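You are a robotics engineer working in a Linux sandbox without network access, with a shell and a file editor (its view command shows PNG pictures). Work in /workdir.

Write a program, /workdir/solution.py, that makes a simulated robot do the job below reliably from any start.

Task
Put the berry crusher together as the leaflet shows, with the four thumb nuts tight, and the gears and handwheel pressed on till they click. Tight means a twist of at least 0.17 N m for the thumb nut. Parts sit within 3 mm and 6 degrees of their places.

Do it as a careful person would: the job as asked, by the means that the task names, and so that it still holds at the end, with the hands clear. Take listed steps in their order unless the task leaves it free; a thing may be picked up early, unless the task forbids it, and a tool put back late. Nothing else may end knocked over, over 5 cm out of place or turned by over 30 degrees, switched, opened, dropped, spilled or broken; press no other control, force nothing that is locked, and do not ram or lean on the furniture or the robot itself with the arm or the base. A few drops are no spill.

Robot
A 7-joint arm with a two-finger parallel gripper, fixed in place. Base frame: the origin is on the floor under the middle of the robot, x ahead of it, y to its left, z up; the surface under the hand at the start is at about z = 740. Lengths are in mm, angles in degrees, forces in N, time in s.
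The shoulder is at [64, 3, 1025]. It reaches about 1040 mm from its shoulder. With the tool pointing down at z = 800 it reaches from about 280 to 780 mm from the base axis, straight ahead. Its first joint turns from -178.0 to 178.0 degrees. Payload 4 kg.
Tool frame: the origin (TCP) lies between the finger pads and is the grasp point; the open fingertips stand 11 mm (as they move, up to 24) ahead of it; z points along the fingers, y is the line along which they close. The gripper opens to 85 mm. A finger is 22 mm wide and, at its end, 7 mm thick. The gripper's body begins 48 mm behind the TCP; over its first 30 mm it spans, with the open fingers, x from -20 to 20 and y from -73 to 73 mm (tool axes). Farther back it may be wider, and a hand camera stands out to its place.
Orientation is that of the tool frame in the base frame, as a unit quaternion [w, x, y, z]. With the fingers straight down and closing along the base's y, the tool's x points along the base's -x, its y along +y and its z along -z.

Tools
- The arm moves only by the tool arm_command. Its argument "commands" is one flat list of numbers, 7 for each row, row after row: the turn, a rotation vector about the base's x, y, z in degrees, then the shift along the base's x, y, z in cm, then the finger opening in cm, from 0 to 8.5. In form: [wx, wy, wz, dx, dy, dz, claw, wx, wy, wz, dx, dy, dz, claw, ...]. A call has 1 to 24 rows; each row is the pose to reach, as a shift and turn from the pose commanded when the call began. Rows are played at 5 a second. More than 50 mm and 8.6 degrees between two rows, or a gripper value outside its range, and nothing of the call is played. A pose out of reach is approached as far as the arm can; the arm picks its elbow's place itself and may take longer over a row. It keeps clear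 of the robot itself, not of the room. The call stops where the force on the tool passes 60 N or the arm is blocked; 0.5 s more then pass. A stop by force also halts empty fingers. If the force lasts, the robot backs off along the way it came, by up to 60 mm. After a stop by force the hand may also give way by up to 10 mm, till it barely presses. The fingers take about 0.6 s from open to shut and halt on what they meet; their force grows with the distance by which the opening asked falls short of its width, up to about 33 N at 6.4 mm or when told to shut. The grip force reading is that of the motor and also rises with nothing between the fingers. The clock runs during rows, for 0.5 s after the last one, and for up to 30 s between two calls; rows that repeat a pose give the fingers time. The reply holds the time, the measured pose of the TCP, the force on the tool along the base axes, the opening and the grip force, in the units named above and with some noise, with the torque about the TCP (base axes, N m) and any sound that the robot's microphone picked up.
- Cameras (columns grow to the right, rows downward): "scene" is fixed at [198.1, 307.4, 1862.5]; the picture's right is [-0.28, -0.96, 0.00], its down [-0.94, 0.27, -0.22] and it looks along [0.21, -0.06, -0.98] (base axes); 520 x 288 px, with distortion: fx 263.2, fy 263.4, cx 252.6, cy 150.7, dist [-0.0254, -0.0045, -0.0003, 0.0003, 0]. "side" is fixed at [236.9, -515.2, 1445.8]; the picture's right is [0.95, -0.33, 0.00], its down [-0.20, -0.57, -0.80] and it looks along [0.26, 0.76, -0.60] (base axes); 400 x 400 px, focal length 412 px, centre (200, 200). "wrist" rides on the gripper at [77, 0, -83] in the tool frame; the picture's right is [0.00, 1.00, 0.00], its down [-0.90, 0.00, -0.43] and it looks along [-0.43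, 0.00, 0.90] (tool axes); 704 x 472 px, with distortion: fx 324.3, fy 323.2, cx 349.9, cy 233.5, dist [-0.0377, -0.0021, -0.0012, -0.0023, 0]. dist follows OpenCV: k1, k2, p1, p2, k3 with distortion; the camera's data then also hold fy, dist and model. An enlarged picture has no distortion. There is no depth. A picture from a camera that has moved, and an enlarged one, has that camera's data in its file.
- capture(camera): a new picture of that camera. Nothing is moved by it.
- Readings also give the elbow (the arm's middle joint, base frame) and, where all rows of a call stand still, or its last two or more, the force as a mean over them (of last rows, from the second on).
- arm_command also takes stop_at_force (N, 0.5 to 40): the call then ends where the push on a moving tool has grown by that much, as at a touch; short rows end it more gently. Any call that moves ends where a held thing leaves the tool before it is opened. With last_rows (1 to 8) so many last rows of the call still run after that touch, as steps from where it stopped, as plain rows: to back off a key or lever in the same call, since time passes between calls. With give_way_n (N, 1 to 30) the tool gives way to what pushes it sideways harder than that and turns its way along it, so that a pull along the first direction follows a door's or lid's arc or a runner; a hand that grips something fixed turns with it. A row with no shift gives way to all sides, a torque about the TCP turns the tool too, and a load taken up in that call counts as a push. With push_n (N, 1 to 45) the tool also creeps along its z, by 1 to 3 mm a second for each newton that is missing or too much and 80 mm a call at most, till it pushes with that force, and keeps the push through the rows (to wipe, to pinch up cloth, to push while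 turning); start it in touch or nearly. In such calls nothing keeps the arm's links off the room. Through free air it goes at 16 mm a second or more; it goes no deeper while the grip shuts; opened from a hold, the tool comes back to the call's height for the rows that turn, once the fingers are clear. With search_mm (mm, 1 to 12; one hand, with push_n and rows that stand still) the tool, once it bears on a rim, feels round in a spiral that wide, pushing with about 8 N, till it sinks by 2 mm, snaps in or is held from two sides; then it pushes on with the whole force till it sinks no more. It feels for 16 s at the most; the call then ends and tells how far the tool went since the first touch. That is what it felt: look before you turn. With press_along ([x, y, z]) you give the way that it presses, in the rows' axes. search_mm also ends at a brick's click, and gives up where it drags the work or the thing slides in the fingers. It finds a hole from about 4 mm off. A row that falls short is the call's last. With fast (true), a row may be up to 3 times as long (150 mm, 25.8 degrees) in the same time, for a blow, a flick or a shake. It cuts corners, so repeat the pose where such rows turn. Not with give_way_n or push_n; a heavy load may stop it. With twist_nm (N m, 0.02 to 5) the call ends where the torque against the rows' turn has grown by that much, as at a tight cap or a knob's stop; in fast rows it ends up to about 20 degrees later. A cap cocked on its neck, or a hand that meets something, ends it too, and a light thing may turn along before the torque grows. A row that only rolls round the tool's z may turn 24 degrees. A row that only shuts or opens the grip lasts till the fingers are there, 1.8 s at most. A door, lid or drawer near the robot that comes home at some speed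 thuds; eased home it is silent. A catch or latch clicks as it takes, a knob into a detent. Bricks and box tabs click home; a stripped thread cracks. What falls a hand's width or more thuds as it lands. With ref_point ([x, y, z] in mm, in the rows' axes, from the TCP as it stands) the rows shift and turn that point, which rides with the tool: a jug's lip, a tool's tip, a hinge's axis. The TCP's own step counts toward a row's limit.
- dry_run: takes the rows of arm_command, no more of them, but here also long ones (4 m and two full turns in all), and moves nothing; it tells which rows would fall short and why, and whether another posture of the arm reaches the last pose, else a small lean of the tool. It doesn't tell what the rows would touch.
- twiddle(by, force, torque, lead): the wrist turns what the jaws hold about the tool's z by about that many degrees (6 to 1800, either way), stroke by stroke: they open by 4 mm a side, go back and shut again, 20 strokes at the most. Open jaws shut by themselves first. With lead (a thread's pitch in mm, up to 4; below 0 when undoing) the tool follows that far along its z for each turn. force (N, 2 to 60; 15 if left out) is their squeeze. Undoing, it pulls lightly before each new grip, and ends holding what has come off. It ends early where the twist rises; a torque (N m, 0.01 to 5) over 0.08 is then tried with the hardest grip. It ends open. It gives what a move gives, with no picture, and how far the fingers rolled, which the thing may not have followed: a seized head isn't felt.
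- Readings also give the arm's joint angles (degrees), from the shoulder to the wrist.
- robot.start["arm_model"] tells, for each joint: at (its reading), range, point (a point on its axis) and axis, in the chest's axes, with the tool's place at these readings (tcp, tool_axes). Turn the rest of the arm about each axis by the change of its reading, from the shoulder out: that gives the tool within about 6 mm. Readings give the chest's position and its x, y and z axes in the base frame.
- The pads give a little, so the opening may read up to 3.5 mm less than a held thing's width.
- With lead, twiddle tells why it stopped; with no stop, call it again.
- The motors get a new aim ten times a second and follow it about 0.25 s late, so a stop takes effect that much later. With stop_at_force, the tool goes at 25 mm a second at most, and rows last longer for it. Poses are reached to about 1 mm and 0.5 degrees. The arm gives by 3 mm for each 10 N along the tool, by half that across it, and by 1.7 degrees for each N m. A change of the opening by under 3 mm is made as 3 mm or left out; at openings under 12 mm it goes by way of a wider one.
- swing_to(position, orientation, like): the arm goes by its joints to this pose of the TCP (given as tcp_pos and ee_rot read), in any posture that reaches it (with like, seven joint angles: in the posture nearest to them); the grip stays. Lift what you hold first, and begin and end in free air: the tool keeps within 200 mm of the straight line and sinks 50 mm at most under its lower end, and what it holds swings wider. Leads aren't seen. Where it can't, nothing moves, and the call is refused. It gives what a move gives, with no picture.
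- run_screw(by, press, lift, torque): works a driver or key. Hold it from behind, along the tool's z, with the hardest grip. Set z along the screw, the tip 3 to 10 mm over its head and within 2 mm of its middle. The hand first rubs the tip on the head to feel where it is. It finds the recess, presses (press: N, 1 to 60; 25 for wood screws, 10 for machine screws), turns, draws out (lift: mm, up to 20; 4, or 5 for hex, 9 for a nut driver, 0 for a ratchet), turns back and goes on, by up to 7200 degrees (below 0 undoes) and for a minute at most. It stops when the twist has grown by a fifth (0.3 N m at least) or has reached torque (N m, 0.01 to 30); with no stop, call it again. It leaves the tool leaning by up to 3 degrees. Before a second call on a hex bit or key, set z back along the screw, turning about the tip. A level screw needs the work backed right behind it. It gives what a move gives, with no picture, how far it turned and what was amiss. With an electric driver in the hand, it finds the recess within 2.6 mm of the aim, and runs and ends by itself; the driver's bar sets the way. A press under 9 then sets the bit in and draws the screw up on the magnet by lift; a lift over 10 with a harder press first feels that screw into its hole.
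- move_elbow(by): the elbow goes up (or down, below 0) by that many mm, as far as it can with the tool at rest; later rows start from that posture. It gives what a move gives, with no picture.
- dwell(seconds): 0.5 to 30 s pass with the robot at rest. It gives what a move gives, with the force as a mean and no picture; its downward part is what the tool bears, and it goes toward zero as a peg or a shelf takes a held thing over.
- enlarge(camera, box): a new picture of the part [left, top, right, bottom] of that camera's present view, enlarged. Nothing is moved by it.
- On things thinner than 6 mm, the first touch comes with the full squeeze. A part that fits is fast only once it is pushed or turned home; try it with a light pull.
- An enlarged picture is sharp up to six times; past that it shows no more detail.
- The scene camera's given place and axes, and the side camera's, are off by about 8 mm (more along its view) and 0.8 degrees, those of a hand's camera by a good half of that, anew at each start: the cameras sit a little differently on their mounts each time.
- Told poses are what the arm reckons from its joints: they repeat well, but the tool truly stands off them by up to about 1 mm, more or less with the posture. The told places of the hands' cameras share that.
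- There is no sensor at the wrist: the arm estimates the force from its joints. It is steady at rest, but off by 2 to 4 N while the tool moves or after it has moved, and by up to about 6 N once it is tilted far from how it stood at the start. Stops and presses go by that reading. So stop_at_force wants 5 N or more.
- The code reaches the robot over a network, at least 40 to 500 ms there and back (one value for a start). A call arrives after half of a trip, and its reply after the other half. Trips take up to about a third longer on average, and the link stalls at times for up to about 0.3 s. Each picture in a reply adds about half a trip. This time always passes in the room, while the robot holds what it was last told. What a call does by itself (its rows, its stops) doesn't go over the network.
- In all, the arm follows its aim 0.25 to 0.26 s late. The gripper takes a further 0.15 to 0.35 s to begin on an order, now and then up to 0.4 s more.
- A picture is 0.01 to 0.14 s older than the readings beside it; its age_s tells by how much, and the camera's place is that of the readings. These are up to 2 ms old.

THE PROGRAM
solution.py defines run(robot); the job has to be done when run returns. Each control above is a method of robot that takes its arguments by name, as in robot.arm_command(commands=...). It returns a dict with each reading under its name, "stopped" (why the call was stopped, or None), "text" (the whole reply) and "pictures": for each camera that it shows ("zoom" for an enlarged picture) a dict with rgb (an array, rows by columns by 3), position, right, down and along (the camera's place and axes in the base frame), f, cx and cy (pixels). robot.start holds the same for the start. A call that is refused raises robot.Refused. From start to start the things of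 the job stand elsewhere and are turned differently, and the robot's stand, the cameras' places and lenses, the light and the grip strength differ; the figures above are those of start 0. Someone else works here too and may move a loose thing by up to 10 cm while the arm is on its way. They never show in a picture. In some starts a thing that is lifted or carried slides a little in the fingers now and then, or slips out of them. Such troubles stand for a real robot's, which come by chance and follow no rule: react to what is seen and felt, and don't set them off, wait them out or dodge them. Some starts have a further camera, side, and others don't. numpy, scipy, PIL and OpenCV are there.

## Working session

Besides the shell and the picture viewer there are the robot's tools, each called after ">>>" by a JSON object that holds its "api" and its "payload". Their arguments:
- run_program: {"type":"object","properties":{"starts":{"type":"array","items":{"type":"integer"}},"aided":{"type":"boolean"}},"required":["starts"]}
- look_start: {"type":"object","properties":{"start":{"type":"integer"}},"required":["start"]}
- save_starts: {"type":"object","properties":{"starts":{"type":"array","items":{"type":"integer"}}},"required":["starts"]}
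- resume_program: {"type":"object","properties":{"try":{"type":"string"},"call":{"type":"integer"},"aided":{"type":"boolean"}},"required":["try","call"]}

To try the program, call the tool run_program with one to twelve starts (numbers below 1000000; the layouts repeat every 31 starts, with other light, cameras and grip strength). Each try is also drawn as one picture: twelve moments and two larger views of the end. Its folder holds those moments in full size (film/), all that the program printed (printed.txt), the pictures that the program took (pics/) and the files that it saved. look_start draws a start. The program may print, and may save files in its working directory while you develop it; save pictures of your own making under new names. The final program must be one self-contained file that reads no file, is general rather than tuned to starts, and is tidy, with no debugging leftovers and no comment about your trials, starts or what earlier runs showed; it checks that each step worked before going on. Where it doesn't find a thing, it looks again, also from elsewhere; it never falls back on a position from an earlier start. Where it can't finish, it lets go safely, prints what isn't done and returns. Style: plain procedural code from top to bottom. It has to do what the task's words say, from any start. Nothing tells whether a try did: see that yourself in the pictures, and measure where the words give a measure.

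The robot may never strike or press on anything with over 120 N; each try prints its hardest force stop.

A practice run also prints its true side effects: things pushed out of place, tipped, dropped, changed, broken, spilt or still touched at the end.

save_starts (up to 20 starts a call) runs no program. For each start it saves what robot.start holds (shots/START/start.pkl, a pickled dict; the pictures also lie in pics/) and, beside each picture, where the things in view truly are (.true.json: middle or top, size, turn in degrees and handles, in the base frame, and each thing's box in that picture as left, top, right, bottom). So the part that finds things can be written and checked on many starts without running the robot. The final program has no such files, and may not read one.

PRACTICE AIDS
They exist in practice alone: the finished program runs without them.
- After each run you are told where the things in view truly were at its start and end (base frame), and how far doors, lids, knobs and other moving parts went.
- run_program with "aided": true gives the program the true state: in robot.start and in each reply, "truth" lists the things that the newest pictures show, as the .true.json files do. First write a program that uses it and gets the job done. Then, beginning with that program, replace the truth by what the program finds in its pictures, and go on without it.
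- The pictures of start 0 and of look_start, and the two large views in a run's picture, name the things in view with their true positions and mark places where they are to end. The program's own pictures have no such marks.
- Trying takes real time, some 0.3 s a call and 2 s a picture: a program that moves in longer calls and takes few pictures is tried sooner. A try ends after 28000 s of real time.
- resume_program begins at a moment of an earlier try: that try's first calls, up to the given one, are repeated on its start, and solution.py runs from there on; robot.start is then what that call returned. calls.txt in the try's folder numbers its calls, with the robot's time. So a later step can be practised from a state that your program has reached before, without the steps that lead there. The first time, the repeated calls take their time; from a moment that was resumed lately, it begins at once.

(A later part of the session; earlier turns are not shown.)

```bash
cd /workdir && ls -la . src dev && wc -l src/*.py
```

```text
.:
total 116
drwxr-xr-x  9 agent agent  4096 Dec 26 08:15 .
drwxr-xr-x 22 root  root   4096 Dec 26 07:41 ..
drwxr-xr-x  2 agent agent  4096 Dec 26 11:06 __pycache__
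drwxr-xr-x  2 agent agent  4096 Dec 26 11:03 dev
drwxr-xr-x  2 agent agent  4096 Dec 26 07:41 pics
drwxr-xr-x 52 agent agent  4096 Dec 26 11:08 runs
drwxr-xr-x 18 agent agent  4096 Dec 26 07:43 shots
-rw-r--r--  1 agent agent 75824 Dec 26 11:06 solution.py
drwxr-xr-x  2 agent agent  4096 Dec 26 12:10 src
drwxr-xr-x  3 agent agent  4096 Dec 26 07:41 start0

dev:
total 160
drwxr-xr-x 2 agent agent 4096 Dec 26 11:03 .
drwxr-xr-x 9 agent agent 4096 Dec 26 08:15 ..
-rw-r--r-- 1 agent agent 6223 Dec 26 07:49 b1.py
-rw-r--r-- 1 agent agent 2515 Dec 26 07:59 ba0.py
-rw-r--r-- 1 agent agent 3023 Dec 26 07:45 base0.py
-rwxr-xr-x 1 agent agent  240 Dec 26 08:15 build.sh
-rw-r--r-- 1 agent agent  574 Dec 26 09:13 crop.py
-rw-r--r-- 1 agent agent  164 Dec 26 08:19 d1.py
-rw-r--r-- 1 agent agent 1046 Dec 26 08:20 d2.py
-rw-r--r-- 1 agent agent 1721 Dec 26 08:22 d3.py
-rw-r--r-- 1 agent agent  573 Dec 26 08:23 d4.py
-rw-r--r-- 1 agent agent 2869 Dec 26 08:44 debug.py
-rw-r--r-- 1 agent agent 5571 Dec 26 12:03 eng.py
-rw-r--r-- 1 agent agent 2056 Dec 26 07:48 kin0.py
-rw-r--r-- 1 agent agent 1502 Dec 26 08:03 m_frame.py
-rw-r--r-- 1 agent agent 1470 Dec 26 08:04 m_frame2.py
-rw-r--r-- 1 agent agent  846 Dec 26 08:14 m_gear.py
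-rw-r--r-- 1 agent agent  874 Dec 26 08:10 m_grip.py
-rw-r--r-- 1 agent agent  820 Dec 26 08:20 m_leaf.py
-rw-r--r-- 1 agent agent 1126 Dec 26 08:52 m_pan.py
-rw-r--r-- 1 agent agent 2554 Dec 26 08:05 m_parts.py
-rw-r--r-- 1 agent agent 1629 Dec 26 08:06 m_parts2.py
-rw-r--r-- 1 agent agent 1260 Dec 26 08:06 m_parts3.py
-rw-r--r-- 1 agent agent  977 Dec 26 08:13 m_tip.py
-rw-r--r-- 1 agent agent 1888 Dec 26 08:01 meas.py
-rw-r--r-- 1 agent agent  635 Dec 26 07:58 mont.py
-rw-r--r-- 1 agent agent 2279 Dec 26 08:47 p1.py
-rw-r--r-- 1 agent agent 1163 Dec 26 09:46 p2.py
-rw-r--r-- 1 agent agent 1976 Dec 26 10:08 r1.py
-rw-r--r-- 1 agent agent  941 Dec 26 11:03 r2.py
-rw-r--r-- 1 agent agent  751 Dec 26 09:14 raw.py
-rwxr-xr-x 1 agent agent  352 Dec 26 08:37 resume.sh
-rwxr-xr-x 1 agent agent  359 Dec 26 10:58 sum.sh
-rw-r--r-- 1 agent agent  760 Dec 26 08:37 t1.py
-rw-r--r-- 1 agent agent  686 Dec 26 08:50 t2.py
-rw-r--r-- 1 agent agent  468 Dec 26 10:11 t3.py
-rw-r--r-- 1 agent agent 1243 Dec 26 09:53 t4.py
-rw-r--r-- 1 agent agent  409 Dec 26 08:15 t_survey.py

src:
total 112
drwxr-xr-x 2 agent agent  4096 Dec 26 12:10 .
drwxr-xr-x 9 agent agent  4096 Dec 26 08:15 ..
-rw-r--r-- 1 agent agent  1819 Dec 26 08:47 10_geom.py
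-rw-r--r-- 1 agent agent  4422 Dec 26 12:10 20_solids.py
-rw-r--r-- 1 agent agent 10506 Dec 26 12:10 30_vision.py
-rw-r--r-- 1 agent agent  7780 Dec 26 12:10 40_parts.py
-rw-r--r-- 1 agent agent  6798 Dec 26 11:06 50_motion.py
-rw-r--r-- 1 agent agent  8648 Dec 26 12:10 60_find.py
-rw-r--r-- 1 agent agent  8543 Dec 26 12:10 65_detect.py
-rw-r--r-- 1 agent agent  6545 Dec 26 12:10 67_lost.py
-rw-r--r-- 1 agent agent  9361 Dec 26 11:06 70_plan.py
-rw-r--r-- 1 agent agent  7675 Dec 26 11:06 75_handle.py
-rw-r--r-- 1 agent agent  8802 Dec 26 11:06 80_steps.py
   82 src/10_geom.py
  103 src/20_solids.py
  201 src/30_vision.py
  144 src/40_parts.py
  158 src/50_motion.py
  190 src/60_find.py
  171 src/65_detect.py
  123 src/67_lost.py
  190 src/70_plan.py
  163 src/75_handle.py
  196 src/80_steps.py
 1721 total
```

```bash
cd /workdir && cat src/10_geom.py src/20_solids.py
```

```text
"""Assemble the berry crusher as its leaflet shows.

Every part is a small solid model whose edges are fitted to pictures of the wrist camera.
A pose is a 4 x 4 matrix in the base frame; lengths are in mm and angles in degrees.
"""
import heapq
from itertools import product
from types import SimpleNamespace

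import cv2
import numpy as np
from scipy import ndimage
from scipy.optimize import least_squares
from scipy.spatial.transform import Rotation

X, Y, Z = np.eye(3)
S = SimpleNamespace()


# ---------------------------------------------------------------- geometry

def unit(v):
    v = np.asarray(v, float)
    return v / np.maximum(np.linalg.norm(v, axis=-1, keepdims=True), 1e-12)


def norm(v):
    return float(np.linalg.norm(v))


def wrap(angle, period=360.0):
    return (angle + period / 2) % period - period / 2


def rotation(vector):
    return cv2.Rodrigues(np.radians(np.asarray(vector, float)))[0]


def rotation_vector(matrix):
    return Rotation.from_matrix(matrix[:3, :3]).as_rotvec(degrees=True)


def pose(place=(0, 0, 0), axes=None):
    T = np.eye(4)
    T[:3, 3] = place
    if axes is not None:
        T[:3, :3] = axes
    return T


def shift(x=0.0, y=0.0, z=0.0):
    return pose((x, y, z))


def turn(axis, angle):
    return pose(axes=rotation(np.asarray(axis) * angle))


def flat_pose(x, y, z, yaw):
    return shift(x, y, z) @ turn(Z, yaw)


def inverse(T):
    return pose(-T[:3, :3].T @ T[:3, 3], T[:3, :3].T)


def apply(T, points):
    return np.asarray(points, float) @ T[:3, :3].T + T[:3, 3]


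def heading(v):
    return float(np.degrees(np.arctan2(v[1], v[0])))


def direction(angle):
    return np.array([np.cos(np.radians(angle)), np.sin(np.radians(angle)), 0.0])


def angle_between(a, b):
    return float(np.degrees(np.arccos(np.clip(unit(a) @ unit(b), -1, 1))))


# ---------------------------------------------------------------- solid models

def prism(outline, axis, low, high):
    """A convex solid, given as its two end polygons."""
    outline = np.array(outline, float)
    return np.array([np.insert(outline, axis, level, axis=1) for level in (low, high)])


def box(x0, x1, y0, y1, z0, z1):
    return prism([(x0, y0), (x1, y0), (x1, y1), (x0, y1)], 2, z0, z1)


def circle(radius, middle=(0, 0), sides=32):
    a = np.arange(sides) * 2 * np.pi / sides
    return np.column_stack([np.cos(a), np.sin(a)]) * radius + middle


def cylinder(radius, low, high, middle=(0, 0), axis=2, sides=32):
    return prism(circle(radius, middle, sides), axis, low, high)


def ring(radius, z, middle=(0, 0), sides=20):
    return np.insert(circle(radius, middle, sides), 2, z, axis=1)


def mirrored(solids, *axes):
    for axis in axes:
        solids = solids + [s * (1 - 2 * np.eye(3)[axis]) for s in solids]
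    return solids


def planes_of(solid):
    """Outward normals and offsets of the side faces, then of the two ends."""
    low, high = solid
    ahead = np.roll(solid, -1, axis=1)
    normals = np.vstack([np.cross(ahead[1] - low, high - ahead[0]),
                         np.cross(solid - solid.mean(1, keepdims=True), ahead - solid).sum(1)])
    on = np.vstack([low, low[0], high[0]])
    normals = unit(normals)
    normals *= np.sign(((on - solid.mean((0, 1))) * normals).sum(1))[:, None]
    return normals, (normals * on).sum(1)


def inside(planes, points, margin=0.0):
    hit = np.zeros(len(points), bool)
    for normals, offsets in planes:
        hit |= (points @ normals.T - offsets < margin).all(1)
    return hit


def hidden(planes, points, eye):
    """Which points lie behind one of the solids, as seen from the eye."""
    rays = unit(eye - points)
    far = np.linalg.norm(eye - points, axis=1)
    out = np.zeros(len(points), bool)
    for normals, offsets in planes:
        rate = rays @ normals.T
        t = (offsets - 0.03 - points @ normals.T) / np.where(abs(rate) < 1e-9, 1e-9, rate)
        enter = np.where(rate < 0, t, 0).max(1).clip(0)
        leave = np.minimum(np.where(rate > -1e-9, t, np.inf).min(1), far)
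        out |= leave - enter > 0.25
    return out


def make_model(solids, loops=(), step=3.0, walls=None):
    """Sample the edges of a union of solids and of closed lines. Other things meet its walls, where these differ.

    The points of a long edge share its errors, so each of them weighs less.
    """
    planes = [planes_of(s) for s in solids]
    edges = []
    for solid, (normals, _) in zip(solids, planes):
        n = solid.shape[1]
        for i in range(n):
            j = (i + 1) % n
            edges += [(solid[0, i], solid[0, j], normals[i], normals[n]),
                      (solid[1, i], solid[1, j], normals[i], normals[n + 1]),
                      (solid[0, j], solid[1, j], normals[i], normals[j])]
    for loop in loops:
        edges += [(a, b, np.zeros(3), np.zeros(3)) for a, b in zip(loop, np.roll(loop, -1, axis=0))]
    rows, weights = [], []
    for a, b, first, second in edges:
        length = norm(b - a)
        count = max(1, round(length / step), min(4, int(length * 1.5 / step)))
        weights += [min(1, np.sqrt(10 / max(length, 1)))] * count
        rows += [(a + (b - a) * (k + 0.5) / count, unit(b - a), first, second) for k in range(count)]
    points, tangents, first, second = np.array(rows).transpose(1, 0, 2)
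    bend = (first * second).sum(1, keepdims=True)
    past_first = inside(planes, points + 0.2 * unit(first - second * bend) - 0.02 * second)
    past_second = inside(planes, points + 0.2 * unit(second - first * bend) - 0.02 * first)
    covered = inside(planes, points + 0.2 * unit(first + second))
    keep = ~first.any(1) | ~(past_first | past_second) | (covered & (past_first != past_second))
    corners = np.vstack([s.reshape(-1, 3) for s in solids or walls])
    return SimpleNamespace(corners=corners, low=corners.min(0), high=corners.max(0), planes=planes,
                           walls=[planes_of(s) for s in walls] if walls else planes,
                           points=points[keep], tangents=tangents[keep], first=first[keep], second=second[keep],
                           smooth=bend[keep, 0] > 0.9, weights=np.array(weights)[keep])


def placed_planes(planes, T):
    return [(n @ T[:3, :3].T, d + n @ (T[:3, :3].T @ T[:3, 3])) for n, d in planes]
```

```bash
cd /workdir && cat src/30_vision.py src/40_parts.py
```

```text
# ---------------------------------------------------------------- pictures and edge fitting

def make_view(picture):
    """A picture with its camera; self.cover lists the solids that may hide things in it."""
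    axes = np.column_stack([picture['right'], picture['down'], picture['along']])
    rgb = np.ascontiguousarray(picture['rgb'])
    tone = cv2.GaussianBlur(rgb.astype(np.float32), (0, 0), 0.7)
    grain = float(np.median(abs(tone[:, 2:] - tone[:, :-2]))) / 2
    told = pose(picture['position'], Rotation.from_matrix(axes).as_matrix())
    return SimpleNamespace(rgb=rgb, tone=tone, grain=max(grain, 0.15), told=told, T=told, cover=[],
                           focal=np.array([picture['f'], picture.get('fy', picture['f'])], float),
                           centre=np.array([picture['cx'], picture['cy']]) - 0.5,
                           dist=np.array(picture.get('dist', np.zeros(5)), float))


def project(view, points):
    p = apply(inverse(view.T), points)
    x, y = np.moveaxis(p[..., :2] / np.maximum(p[..., 2:], 1.0), -1, 0).clip(-1.6, 1.6)
    k1, k2, p1, p2, k3 = view.dist
    r2 = x * x + y * y
    k = 1 + r2 * (k1 + r2 * (k2 + r2 * k3))
    xy = [x * k + 2 * p1 * x * y + p2 * (r2 + 2 * x * x), y * k + p1 * (r2 + 2 * y * y) + 2 * p2 * x * y]
    return np.where(p[..., 2:] > 1, np.stack(xy, -1) * view.focal + view.centre, -1e4)


def on_level(view, pixels, z):
    """Where the rays through these pixels meet the level z."""
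    xy = (np.array(pixels, float).reshape(-1, 1, 2) - view.centre) / view.focal
    xy = cv2.undistortPoints(xy, np.eye(3), view.dist)[:, 0]
    rays = np.column_stack([xy, np.ones(len(xy))]) @ view.T[:3, :3].T
    return view.T[:3, 3] + rays * ((z - view.T[2, 3]) / rays[:, 2:])


def in_picture(view, pixels, margin=3):
    return ((pixels > margin) & (pixels < np.array(view.rgb.shape[1::-1]) - 1 - margin)).all(-1)


def sample(image, pixels):
    pixels = pixels.astype(np.float32)
    return cv2.remap(image, pixels[..., 0], pixels[..., 1], cv2.INTER_LINEAR, borderMode=cv2.BORDER_REPLICATE)


def visible_edges(view, model, T, cover=()):
    """The model's edge points that the view shows: index, place, pixel and normal in the picture."""
    eye = apply(inverse(T), view.T[:3, 3])
    to_eye = eye - model.points
    facing = (to_eye * model.first).sum(1) * (to_eye * model.second).sum(1)
    index = np.flatnonzero((~model.smooth | (facing < 0)) & in_picture(view, project(view, apply(T, model.points))))
    index = index[~hidden(model.planes, model.points[index], eye)]
    index = index[~hidden(view.cover + list(cover), apply(T, model.points[index]), view.T[:3, 3])]
    points = apply(T, model.points[index])
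    pixels = project(view, points)
    along = project(view, points + 0.2 * model.tangents[index] @ T[:3, :3].T) - pixels
    scale = view.focal[0] / apply(inverse(view.T), points)[:, 2]
    keep = np.linalg.norm(along, axis=1) > 0.04 * scale
    along = unit(along[keep])
    return SimpleNamespace(index=index[keep], points=points[keep], pixels=pixels[keep], along=along,
                           normals=along[:, ::-1] * [1, -1], scale=scale[keep], weights=model.weights[index[keep]])


def edge_profiles(view, edges, reach):
    """Edge strength across each edge point, pixel by pixel, in units of the picture's grain."""
    steps = np.arange(-reach - 1, reach + 2)
    across = edges.pixels[:, None] + steps[None, :, None] * edges.normals[:, None]
    strips = [sample(view.tone, across + k * edges.along[:, None]) for k in (-3, -1.5, 0, 1.5, 3)]
    mean = sum(strips) / 5
    slope = np.linalg.norm(mean[:, 2:] - mean[:, :-2], axis=2) / 2
    drift = np.linalg.norm(strips[4] + strips[3] - strips[1] - strips[0], axis=2)[:, 1:-1] / 9
    return np.maximum(slope - 0.8 * drift, 0) / view.grain * in_picture(view, across[:, 1:-1], 1)


def nearest_edges(profiles, spread):
    """Offset (pixels) and weight of the likeliest edge in each profile."""
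    left, mid, right = profiles[:, :-2], profiles[:, 1:-1], profiles[:, 2:]
    steps = np.arange(mid.shape[1]) - mid.shape[1] // 2
    offsets = steps + ((left - right) / np.minimum(2 * (left - 2 * mid + right), -1e-6)).clip(-0.5, 0.5)
    strength = np.where((mid >= left) & (mid > right) & (mid > 2), mid, 0)
    best = (np.sqrt(strength) * np.exp(-0.5 * (offsets / spread[:, None]) ** 2)).argmax(1)
    rows = np.arange(len(mid))
    found = strength[rows, best]
    return offsets[rows, best], found / (found + 4)


def twists(T, shifts=(), turns=()):
    """Free motions of a thing: shifts along, and turns about, axes of the frame T."""
    rows = [np.r_[np.zeros(3), T[:3, :3] @ a] for a in shifts]
    for a in turns:
        w = np.radians(T[:3, :3] @ a)
        rows.append(np.r_[w, np.cross(T[:3, 3], w)])
    return np.array(rows)


def displaced(T, motions, amounts):
    w, v = np.split(np.asarray(amounts) @ motions, 2)
    return pose(T[:3, 3] + np.cross(w, T[:3, 3]) + v, rotation(np.degrees(w)) @ T[:3, :3])


def pixel_rates(view, edges, motions):
    """How far each edge point moves in the picture for one unit of each motion."""
    moved = edges.points + 0.05 * (np.cross(motions[:, None, :3], edges.points) + motions[:, None, 3:])
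    return (project(view, moved) - edges.pixels) / 0.05


def edge_rates(view, edges, motions):
    return (pixel_rates(view, edges, motions) * edges.normals).sum(2).T


def edge_channels(tone, grain):
    """Edge strength from 0 to 1 at each pixel, for each of eight directions of the edge's normal."""
    gx, gy = (cv2.Sobel(tone, cv2.CV_32F, *order, scale=1 / 8) for order in ((1, 0), (0, 1)))
    xx, xy, yy = (cv2.GaussianBlur((a * b).sum(2), (0, 0), 0.8) for a, b in ((gx, gx), (gx, gy), (gy, gy)))
    sharp = np.sqrt((xx - yy) ** 2 + 4 * xy ** 2)
    strength = np.maximum(np.sqrt(sharp) / grain - 1.5, 0)
    strength /= strength + 6
    cos, sin = (xx - yy) / (sharp + 1e-6), 2 * xy / (sharp + 1e-6)
    return [strength * np.maximum(cos * float(np.cos(a)) + sin * float(np.sin(a)), 0) ** 2
            for a in np.arange(8) * np.pi / 4]


def channel_of(normals):
    return np.rint(np.arctan2(normals[..., 1], normals[..., 0]) / np.pi * 8).astype(int) % 8


def widened_channels(view, radius):
    """A view's edge channels as bytes, widened by so many pixels; the newest ones are kept for use."""
    maps = next((maps for other, r, maps in S.channels if other is view and r == radius), None)
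    if maps is None:
        if radius:
            disc = cv2.getStructuringElement(cv2.MORPH_ELLIPSE, (radius | 1, radius | 1))
            maps = np.array([cv2.GaussianBlur(cv2.dilate(c, disc), (0, 0), radius / 2) for c in widened_channels(view, 0)])
        else:
            maps = np.array([(255 * c).astype(np.uint8) for c in edge_channels(view.tone, view.grain)])
        S.channels = S.channels[-11:] + [(view, radius, maps)]
    return maps


def coarse_fit(views, model, T, motions, spans, cover=()):
    """Try a grid of displacements within the spans; gives the pose that meets the most edges, and its score."""
    count = {1: 41, 2: 25, 3: 15, 4: 9}.get(len(spans), 5)
    grid = np.stack(np.meshgrid(*[np.linspace(-s, s, count) for s in spans]), -1).reshape(-1, len(spans))
    total, used = -1e-4 * ((grid / spans) ** 2).sum(1), 5
    for view in views:
        edges = visible_edges(view, model, T, cover)
        if len(edges.index) < 5:
            continue
        rates = pixel_rates(view, edges, motions)
        cell = np.median((np.linalg.norm(rates, axis=2).T * spans).max(1)) / (count - 1)
        maps = widened_channels(view, int(np.clip(round(cell), 1, 12)))
        stride = 1 + len(edges.index) // 250
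        channels = channel_of(edges.normals)
        for i in range(0, len(channels), stride):
            u, v = np.rint(edges.pixels[i] + grid @ rates[:, i]).astype(int).T
            strength = maps[channels[i], v.clip(0, maps.shape[1] - 1), u.clip(0, maps.shape[2] - 1)]
            total += strength * (edges.weights[i] * stride / 255)
        used += edges.weights.sum()
    return displaced(T, motions, grid[total.argmax()]), total.max() / used


def matched_edges(view, model, T, spread, cover=()):
    """The model's visible edge points, each with the picture's nearest edge within about spread mm."""
    edges = visible_edges(view, model, T, cover)
    if len(edges.index) < 3:
        return None
    width = np.maximum(spread * edges.scale, 0.9)
    edges.offsets, strength = nearest_edges(edge_profiles(view, edges, int(2.5 * width.max()) + 2), width)
    edges.met = np.minimum(1.4 * strength, 1) * (abs(edges.offsets) < 1.3 * width)
    edges.pull = np.sqrt(strength * edges.weights) / (1 + (edges.offsets / width) ** 2) / np.maximum(0.25 * edges.scale, 0.7)
    return edges


def fine_fit(views, model, T, motions, cover=(), spreads=(1.5, 1.0, 0.7, 0.5, 0.35, 0.35), slack=20.0):
    """Pull the model onto the nearest edges; gives the pose and the share of its edges that are met.

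    The slack tells, for each motion, about how far the true pose may be from the given one.
    """
    gone, stiffness = np.zeros(len(motions)), np.ones(len(motions)) / np.square(slack)
    for spread in spreads:
        square, side, met, seen = np.zeros((len(motions),) * 2), np.zeros(len(motions)), 0.0, 0.0
        for view in views:
            edges = matched_edges(view, model, T, spread, cover)
            if edges:
                rows = edge_rates(view, edges, motions) * edges.pull[:, None]
                square, side = square + rows.T @ rows, side + rows.T @ (edges.offsets * edges.pull)
                met, seen = met + edges.met @ edges.weights, seen + edges.weights.sum()
        trust = min(1, 60 / max(seen, 1))
        step = np.linalg.solve(trust * square + np.diag(stiffness + 0.05), trust * side - stiffness * gone)
        T, gone = displaced(T, motions, step), gone + step
    return T, met / max(seen, 15)


def advantage(view, model, T, other, cover=()):
    """How much better a pose meets the picture than another, from -1 to 1, on the edges where the two differ."""
    shares = []
    for own, rival in ((T, other), (other, T)):
        edges = matched_edges(view, model, own, 0.35, cover)
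        if not edges:
            return 0.0
        apart = ((project(view, apply(rival, model.points[edges.index])) - edges.pixels) * edges.normals).sum(1)
        weights = edges.weights * (abs(apart) > np.maximum(0.6 * edges.scale, 1.5))
        shares.append(edges.met @ weights / max(weights.sum(), 4))
    return shares[0] - shares[1]
# ---------------------------------------------------------------- the crusher and the hand
# The frame's axes: x along the rollers toward the gears, y to the back, z up from the bench.

WALL_X, ROLLER_Y, ROLLER_Z, STUD_Y, STUD_TOP, WALL_TOP = 68.0, 21.5, 89.5, 58.0, 132.0, 97.0

# Where a part that has toppled can be held: the line along which the fingers close, their opening, a point between them.
PINCHES = {'bearing': [(X, 20.8, (0, 0, 13)), (Y, 36, (0, 0, 13)), (Z, 26, (0, 0, 13))],
           'bar': [(X, 19.6, (0, y, 10)) for y in (0, -40, 40)] + [(Z, 22, (0, y, 11)) for y in (-40, 40)],
           'guard': [(Y, 5.8, (0, 0, 20)), (Z, 40, (0, 0, 20))],
           'nut': [(X, 25.1, (0, 0, 12))], 'red gear': [(X, 36, (0, 0, 6))], 'blue gear': [(X, 53.3, (0, 0, 6))]}


def frame_model():
    post = prism([(-5.9, 70), (5.9, 70), (5.9, 94), (4, WALL_TOP), (-4, WALL_TOP), (-5.9, 94)], 0, 62.1, 73.9)
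    cheek = prism([(37.1, 70), (71.8, 70), (71.8, WALL_TOP), (39, WALL_TOP), (37.1, 94)], 0, 62.1, 73.9)
    stud = [cylinder(2.9, WALL_TOP, STUD_TOP - 1.5, (WALL_X, STUD_Y), sides=20),
            np.array([ring(2.9, STUD_TOP - 1.5, (WALL_X, STUD_Y)), ring(1.8, STUD_TOP - 0.3, (WALL_X, STUD_Y))])]
    channel = [box(56.2, 62.1, 41.2, 43.4, 53.7, 96), box(56.2, 62.1, 52.2, 54.3, 53.7, 96)]
    return make_model([box(-99.8, 99.8, -84.8, 84.8, 0, 5)] + mirrored([box(-40, 40, 72, 75.2, 5, 10.8)], 1)
                      + mirrored([box(62.1, 73.9, -71.8, 71.8, 5, 70), post], 0)
                      + mirrored([cheek] + stud + channel, 0, 1))


def rectangle(a, b, z):
    return np.array([(-a, -b, z), (a, -b, z), (a, b, z), (-a, b, z)], float)


def rounded_rectangle(a, b, radius, z):
    return np.array([np.sign(corner) * (a - radius, b - radius, 0) + radius * direction(90 * k + t) + z * Z
                     for k, corner in enumerate(((1, 1, 0), (-1, 1, 0), (-1, -1, 0), (1, -1, 0)))
                     for t in np.linspace(0, 90, 6)])


def gear_model(teeth, tip):
    root = tip - 2.55
    tooth = prism([(root - 0.3, -1.75), (tip, -0.9), (tip, 0.9), (root - 0.3, 1.75)], 2, 0, 12)
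    return make_model([cylinder(root, 0, 12, sides=2 * teeth), cylinder(12, 12, 20.4)]
                      + [apply(turn(Z, 360 * k / teeth), tooth) for k in range(teeth)], [ring(5.25, 20.4)], step=2.5)


def roller_model(long):
    steps = [(19.1, -56, 56), (6, -80, -56), (6, 56, 81), (5, 81, 101.7)] + [(4, 101.7, 121.7)] * long
    return make_model([cylinder(radius, low, high, axis=0, sides=24) for radius, low, high in steps])


def make_kinds():
    """The kinds of things on the bench, the most distinctive first."""
    bearing = ([box(-10.4, 10.4, -14.9, 14.9, 0, 13.5)] + mirrored([box(6.7, 10.4, 14.9, 18, 0, 26)], 0, 1)
               + mirrored([prism([(6.4, 13.5), (14.9, 13.5), (14.9, 26), (8.5, 26), (6.4, 23)], 0, -10.4, 10.4)], 1))
    bar = [box(-9.8, 9.8, -72, 72, 0, 16)] + mirrored([prism([(17.7, 16), (72, 16), (72, 22), (21, 22)], 0, -9.8, 9.8)], 1)
    hopper = [box(-73, 73, -66, 66, 66, 88), np.array([rectangle(55.5, 36.4, 26), rectangle(73, 66, 66)]),
              box(-55.5, 55.5, -36.4, 36.4, 0, 26), box(-77.8, 77.8, -17, 17, 0, 3)]
    pan = np.array([rounded_rectangle(52.8, 69.9, 11.5, z) for z in (3, 39.5)])
    pan_walls = [box(-52.8, 52.8, -69.9, 69.9, 0, 1.2)] + mirrored([box(51, 52.8, -68, 68, 0, 39.5)], 0) \
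        + mirrored([box(-51, 51, 68, 69.9, 0, 39.5)], 1)
    wheel = [cylinder(45.2, 0, 12, sides=48), cylinder(11.7, 12, 21.8), cylinder(9.1, 18, 48, (36, 0), sides=24),
             np.array([ring(9.1, 48, (36, 0), 24), ring(6, 53, (36, 0), 24)])]
    nut = [cylinder(12.55, 5.5, 18.8), cylinder(8.4, 0, 5.5)]
    wheel_rings = [ring(4.2, 21.8), ring(36.2, 13.5, sides=48), ring(43.4, 13.5, sides=48)]
    leaflet = prism([(0, 0), (168, 258), (168, 0)], 0, -210, 210)
    # name: model, number, height at rest, turn that repeats its shape, level of its plainest outline, colour
    table = {
        'frame': (frame_model(), 0, 0, 180, 5, 'green'),
        'leaflet': (make_model([], [leaflet[[0, 1, 1, 0], [0, 0, 1, 1]]], 8, [leaflet]), 1, 0, 360, 0, 'paper'),
        'red roller': (roller_model(True), 1, 19.3, 360, 0, 'red'),
        'blue roller': (roller_model(False), 1, 19.3, 360, 0, 'blue'),
        'wheel': (make_model(wheel, wheel_rings), 1, 0, 360, 12, 'black'),
        'hopper': (make_model(hopper, [rectangle(71, 64, 88)]), 1, 0, 180, 88, None),
        'pan': (make_model([pan], [rounded_rectangle(51.3, 68.4, 10, 39.5)], walls=pan_walls), 1, 0, 180, 39.5, None),
        'guard': (make_model([box(-61, 61, -2.9, 2.9, 0, 40)], step=2), 2, 4, 180, 40, 'paper'),
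        'bar': (make_model(bar, [ring(4, 22, (0, y)) for y in (-STUD_Y, STUD_Y)], step=2), 2, 0, 180, 22, None),
        'blue gear': (gear_model(27, 26.85), 1, 0, 360 / 27, 12, 'blue'),
        'red gear': (gear_model(18, 18.25), 1, 0, 360 / 18, 12, 'red'),
        'bearing': (make_model(bearing, step=1.5), 4, 0, 180, 26, 'bronze'),
        'nut': (make_model(nut, [ring(3.3, 18.8)], step=1.5), 4, 0, 0, 18.8, 'black'),
        'rack': (make_model([box(-35, 35, -40, 40, 0, 17.5)], step=2), 0, 0, 180, 17.5, None),
    }
    fields = ('model', 'number', 'rest', 'period', 'level', 'colour')
    return {name: SimpleNamespace(name=name, pinches=PINCHES.get(name, ()), **dict(zip(fields, row)))
            for name, row in table.items()}


def rest_pose(kind, side):
    """The pose of a thing that lies on one of its sides, with its middle over the origin."""
    axis = np.cross(side, -Z)
    M = turn(unit(axis) if norm(axis) > 1e-6 else X, angle_between(side, -Z))
    corners = apply(M, kind.model.corners)
    return pose(-(corners.min(0) + corners.max(0) * (1, 1, 0)) / (2, 2, 1)) @ M


def middle_of(kind, T):
    return apply(T, (kind.model.low + kind.model.high) / 2)


def is_round(kind):
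    return kind.period < 90


def lying_side(kind, T):
    """The side on which a thing in this pose lies, as a direction in its own axes."""
    down = -T[2, :3]
    if not kind.pinches:
        return -Z
    if is_round(kind) and abs(down[2]) < 0.7:
        return unit(down * (1, 1, 0))
    return np.sign(down) * np.eye(3)[abs(down).argmax()]


def pinches_across(kind, side):
    """The level lines along which the fingers can close on a thing that lies on this side."""
    if is_round(kind):
        axes = [direction(a) for a in range(0, 180, 15)] if side[2] else [np.cross(side, Z)]
        return [(axis, width, point) for _, width, point in kind.pinches for axis in axes]
    return [pinch for pinch in kind.pinches if pinch[0] @ side == 0]


def turns_left(kind, side):
    """How many quarter turns in the fingers stand a thing upright from this side."""
    if abs(side[2]) > 0.5:
        return 0 if side[2] < 0 else 2
    return 1 if any(abs(axis[2]) < 0.5 for axis, _, _ in pinches_across(kind, side)) else 2


def fingertip(opening):
    """How far the fingertips stand ahead of the TCP."""
    return 23.8 - 0.009 * (opening / 2 - 4) ** 2


def finger_solids(opening):
    y, z = opening / 2, fingertip(opening)
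    reach = 66 + 0.1 * opening
    return mirrored([box(-11, 11, y, y + 6.7, z - 38, z), box(-8, 8, y + 6.7, y + 13.5, z - 38, z - 6.5),
                     prism([(y + 2, z - 37), (y + 18, z - 37), (y + 31, z - 45), (reach, -80), (8, -80)], 0, -19, 19)], 1)


def hand_solids(opening):
    reach = 64 + 0.1 * opening
    return finger_solids(opening) + [
        box(-14, 14, -reach, reach, -96, -70), box(-20, 20, -42, 42, -104, -49),
        cylinder(40, -190, -100, sides=12), cylinder(48, -355, -190, sides=12), box(-57, -32, -18, 18, -122, -83),
        prism([(64, -95), (89, -83), (101, -106), (76, -118), (35, -126), (35, -112)], 1, -22, 22),
        box(30, 79, -45, 45, -168, -137)]
```

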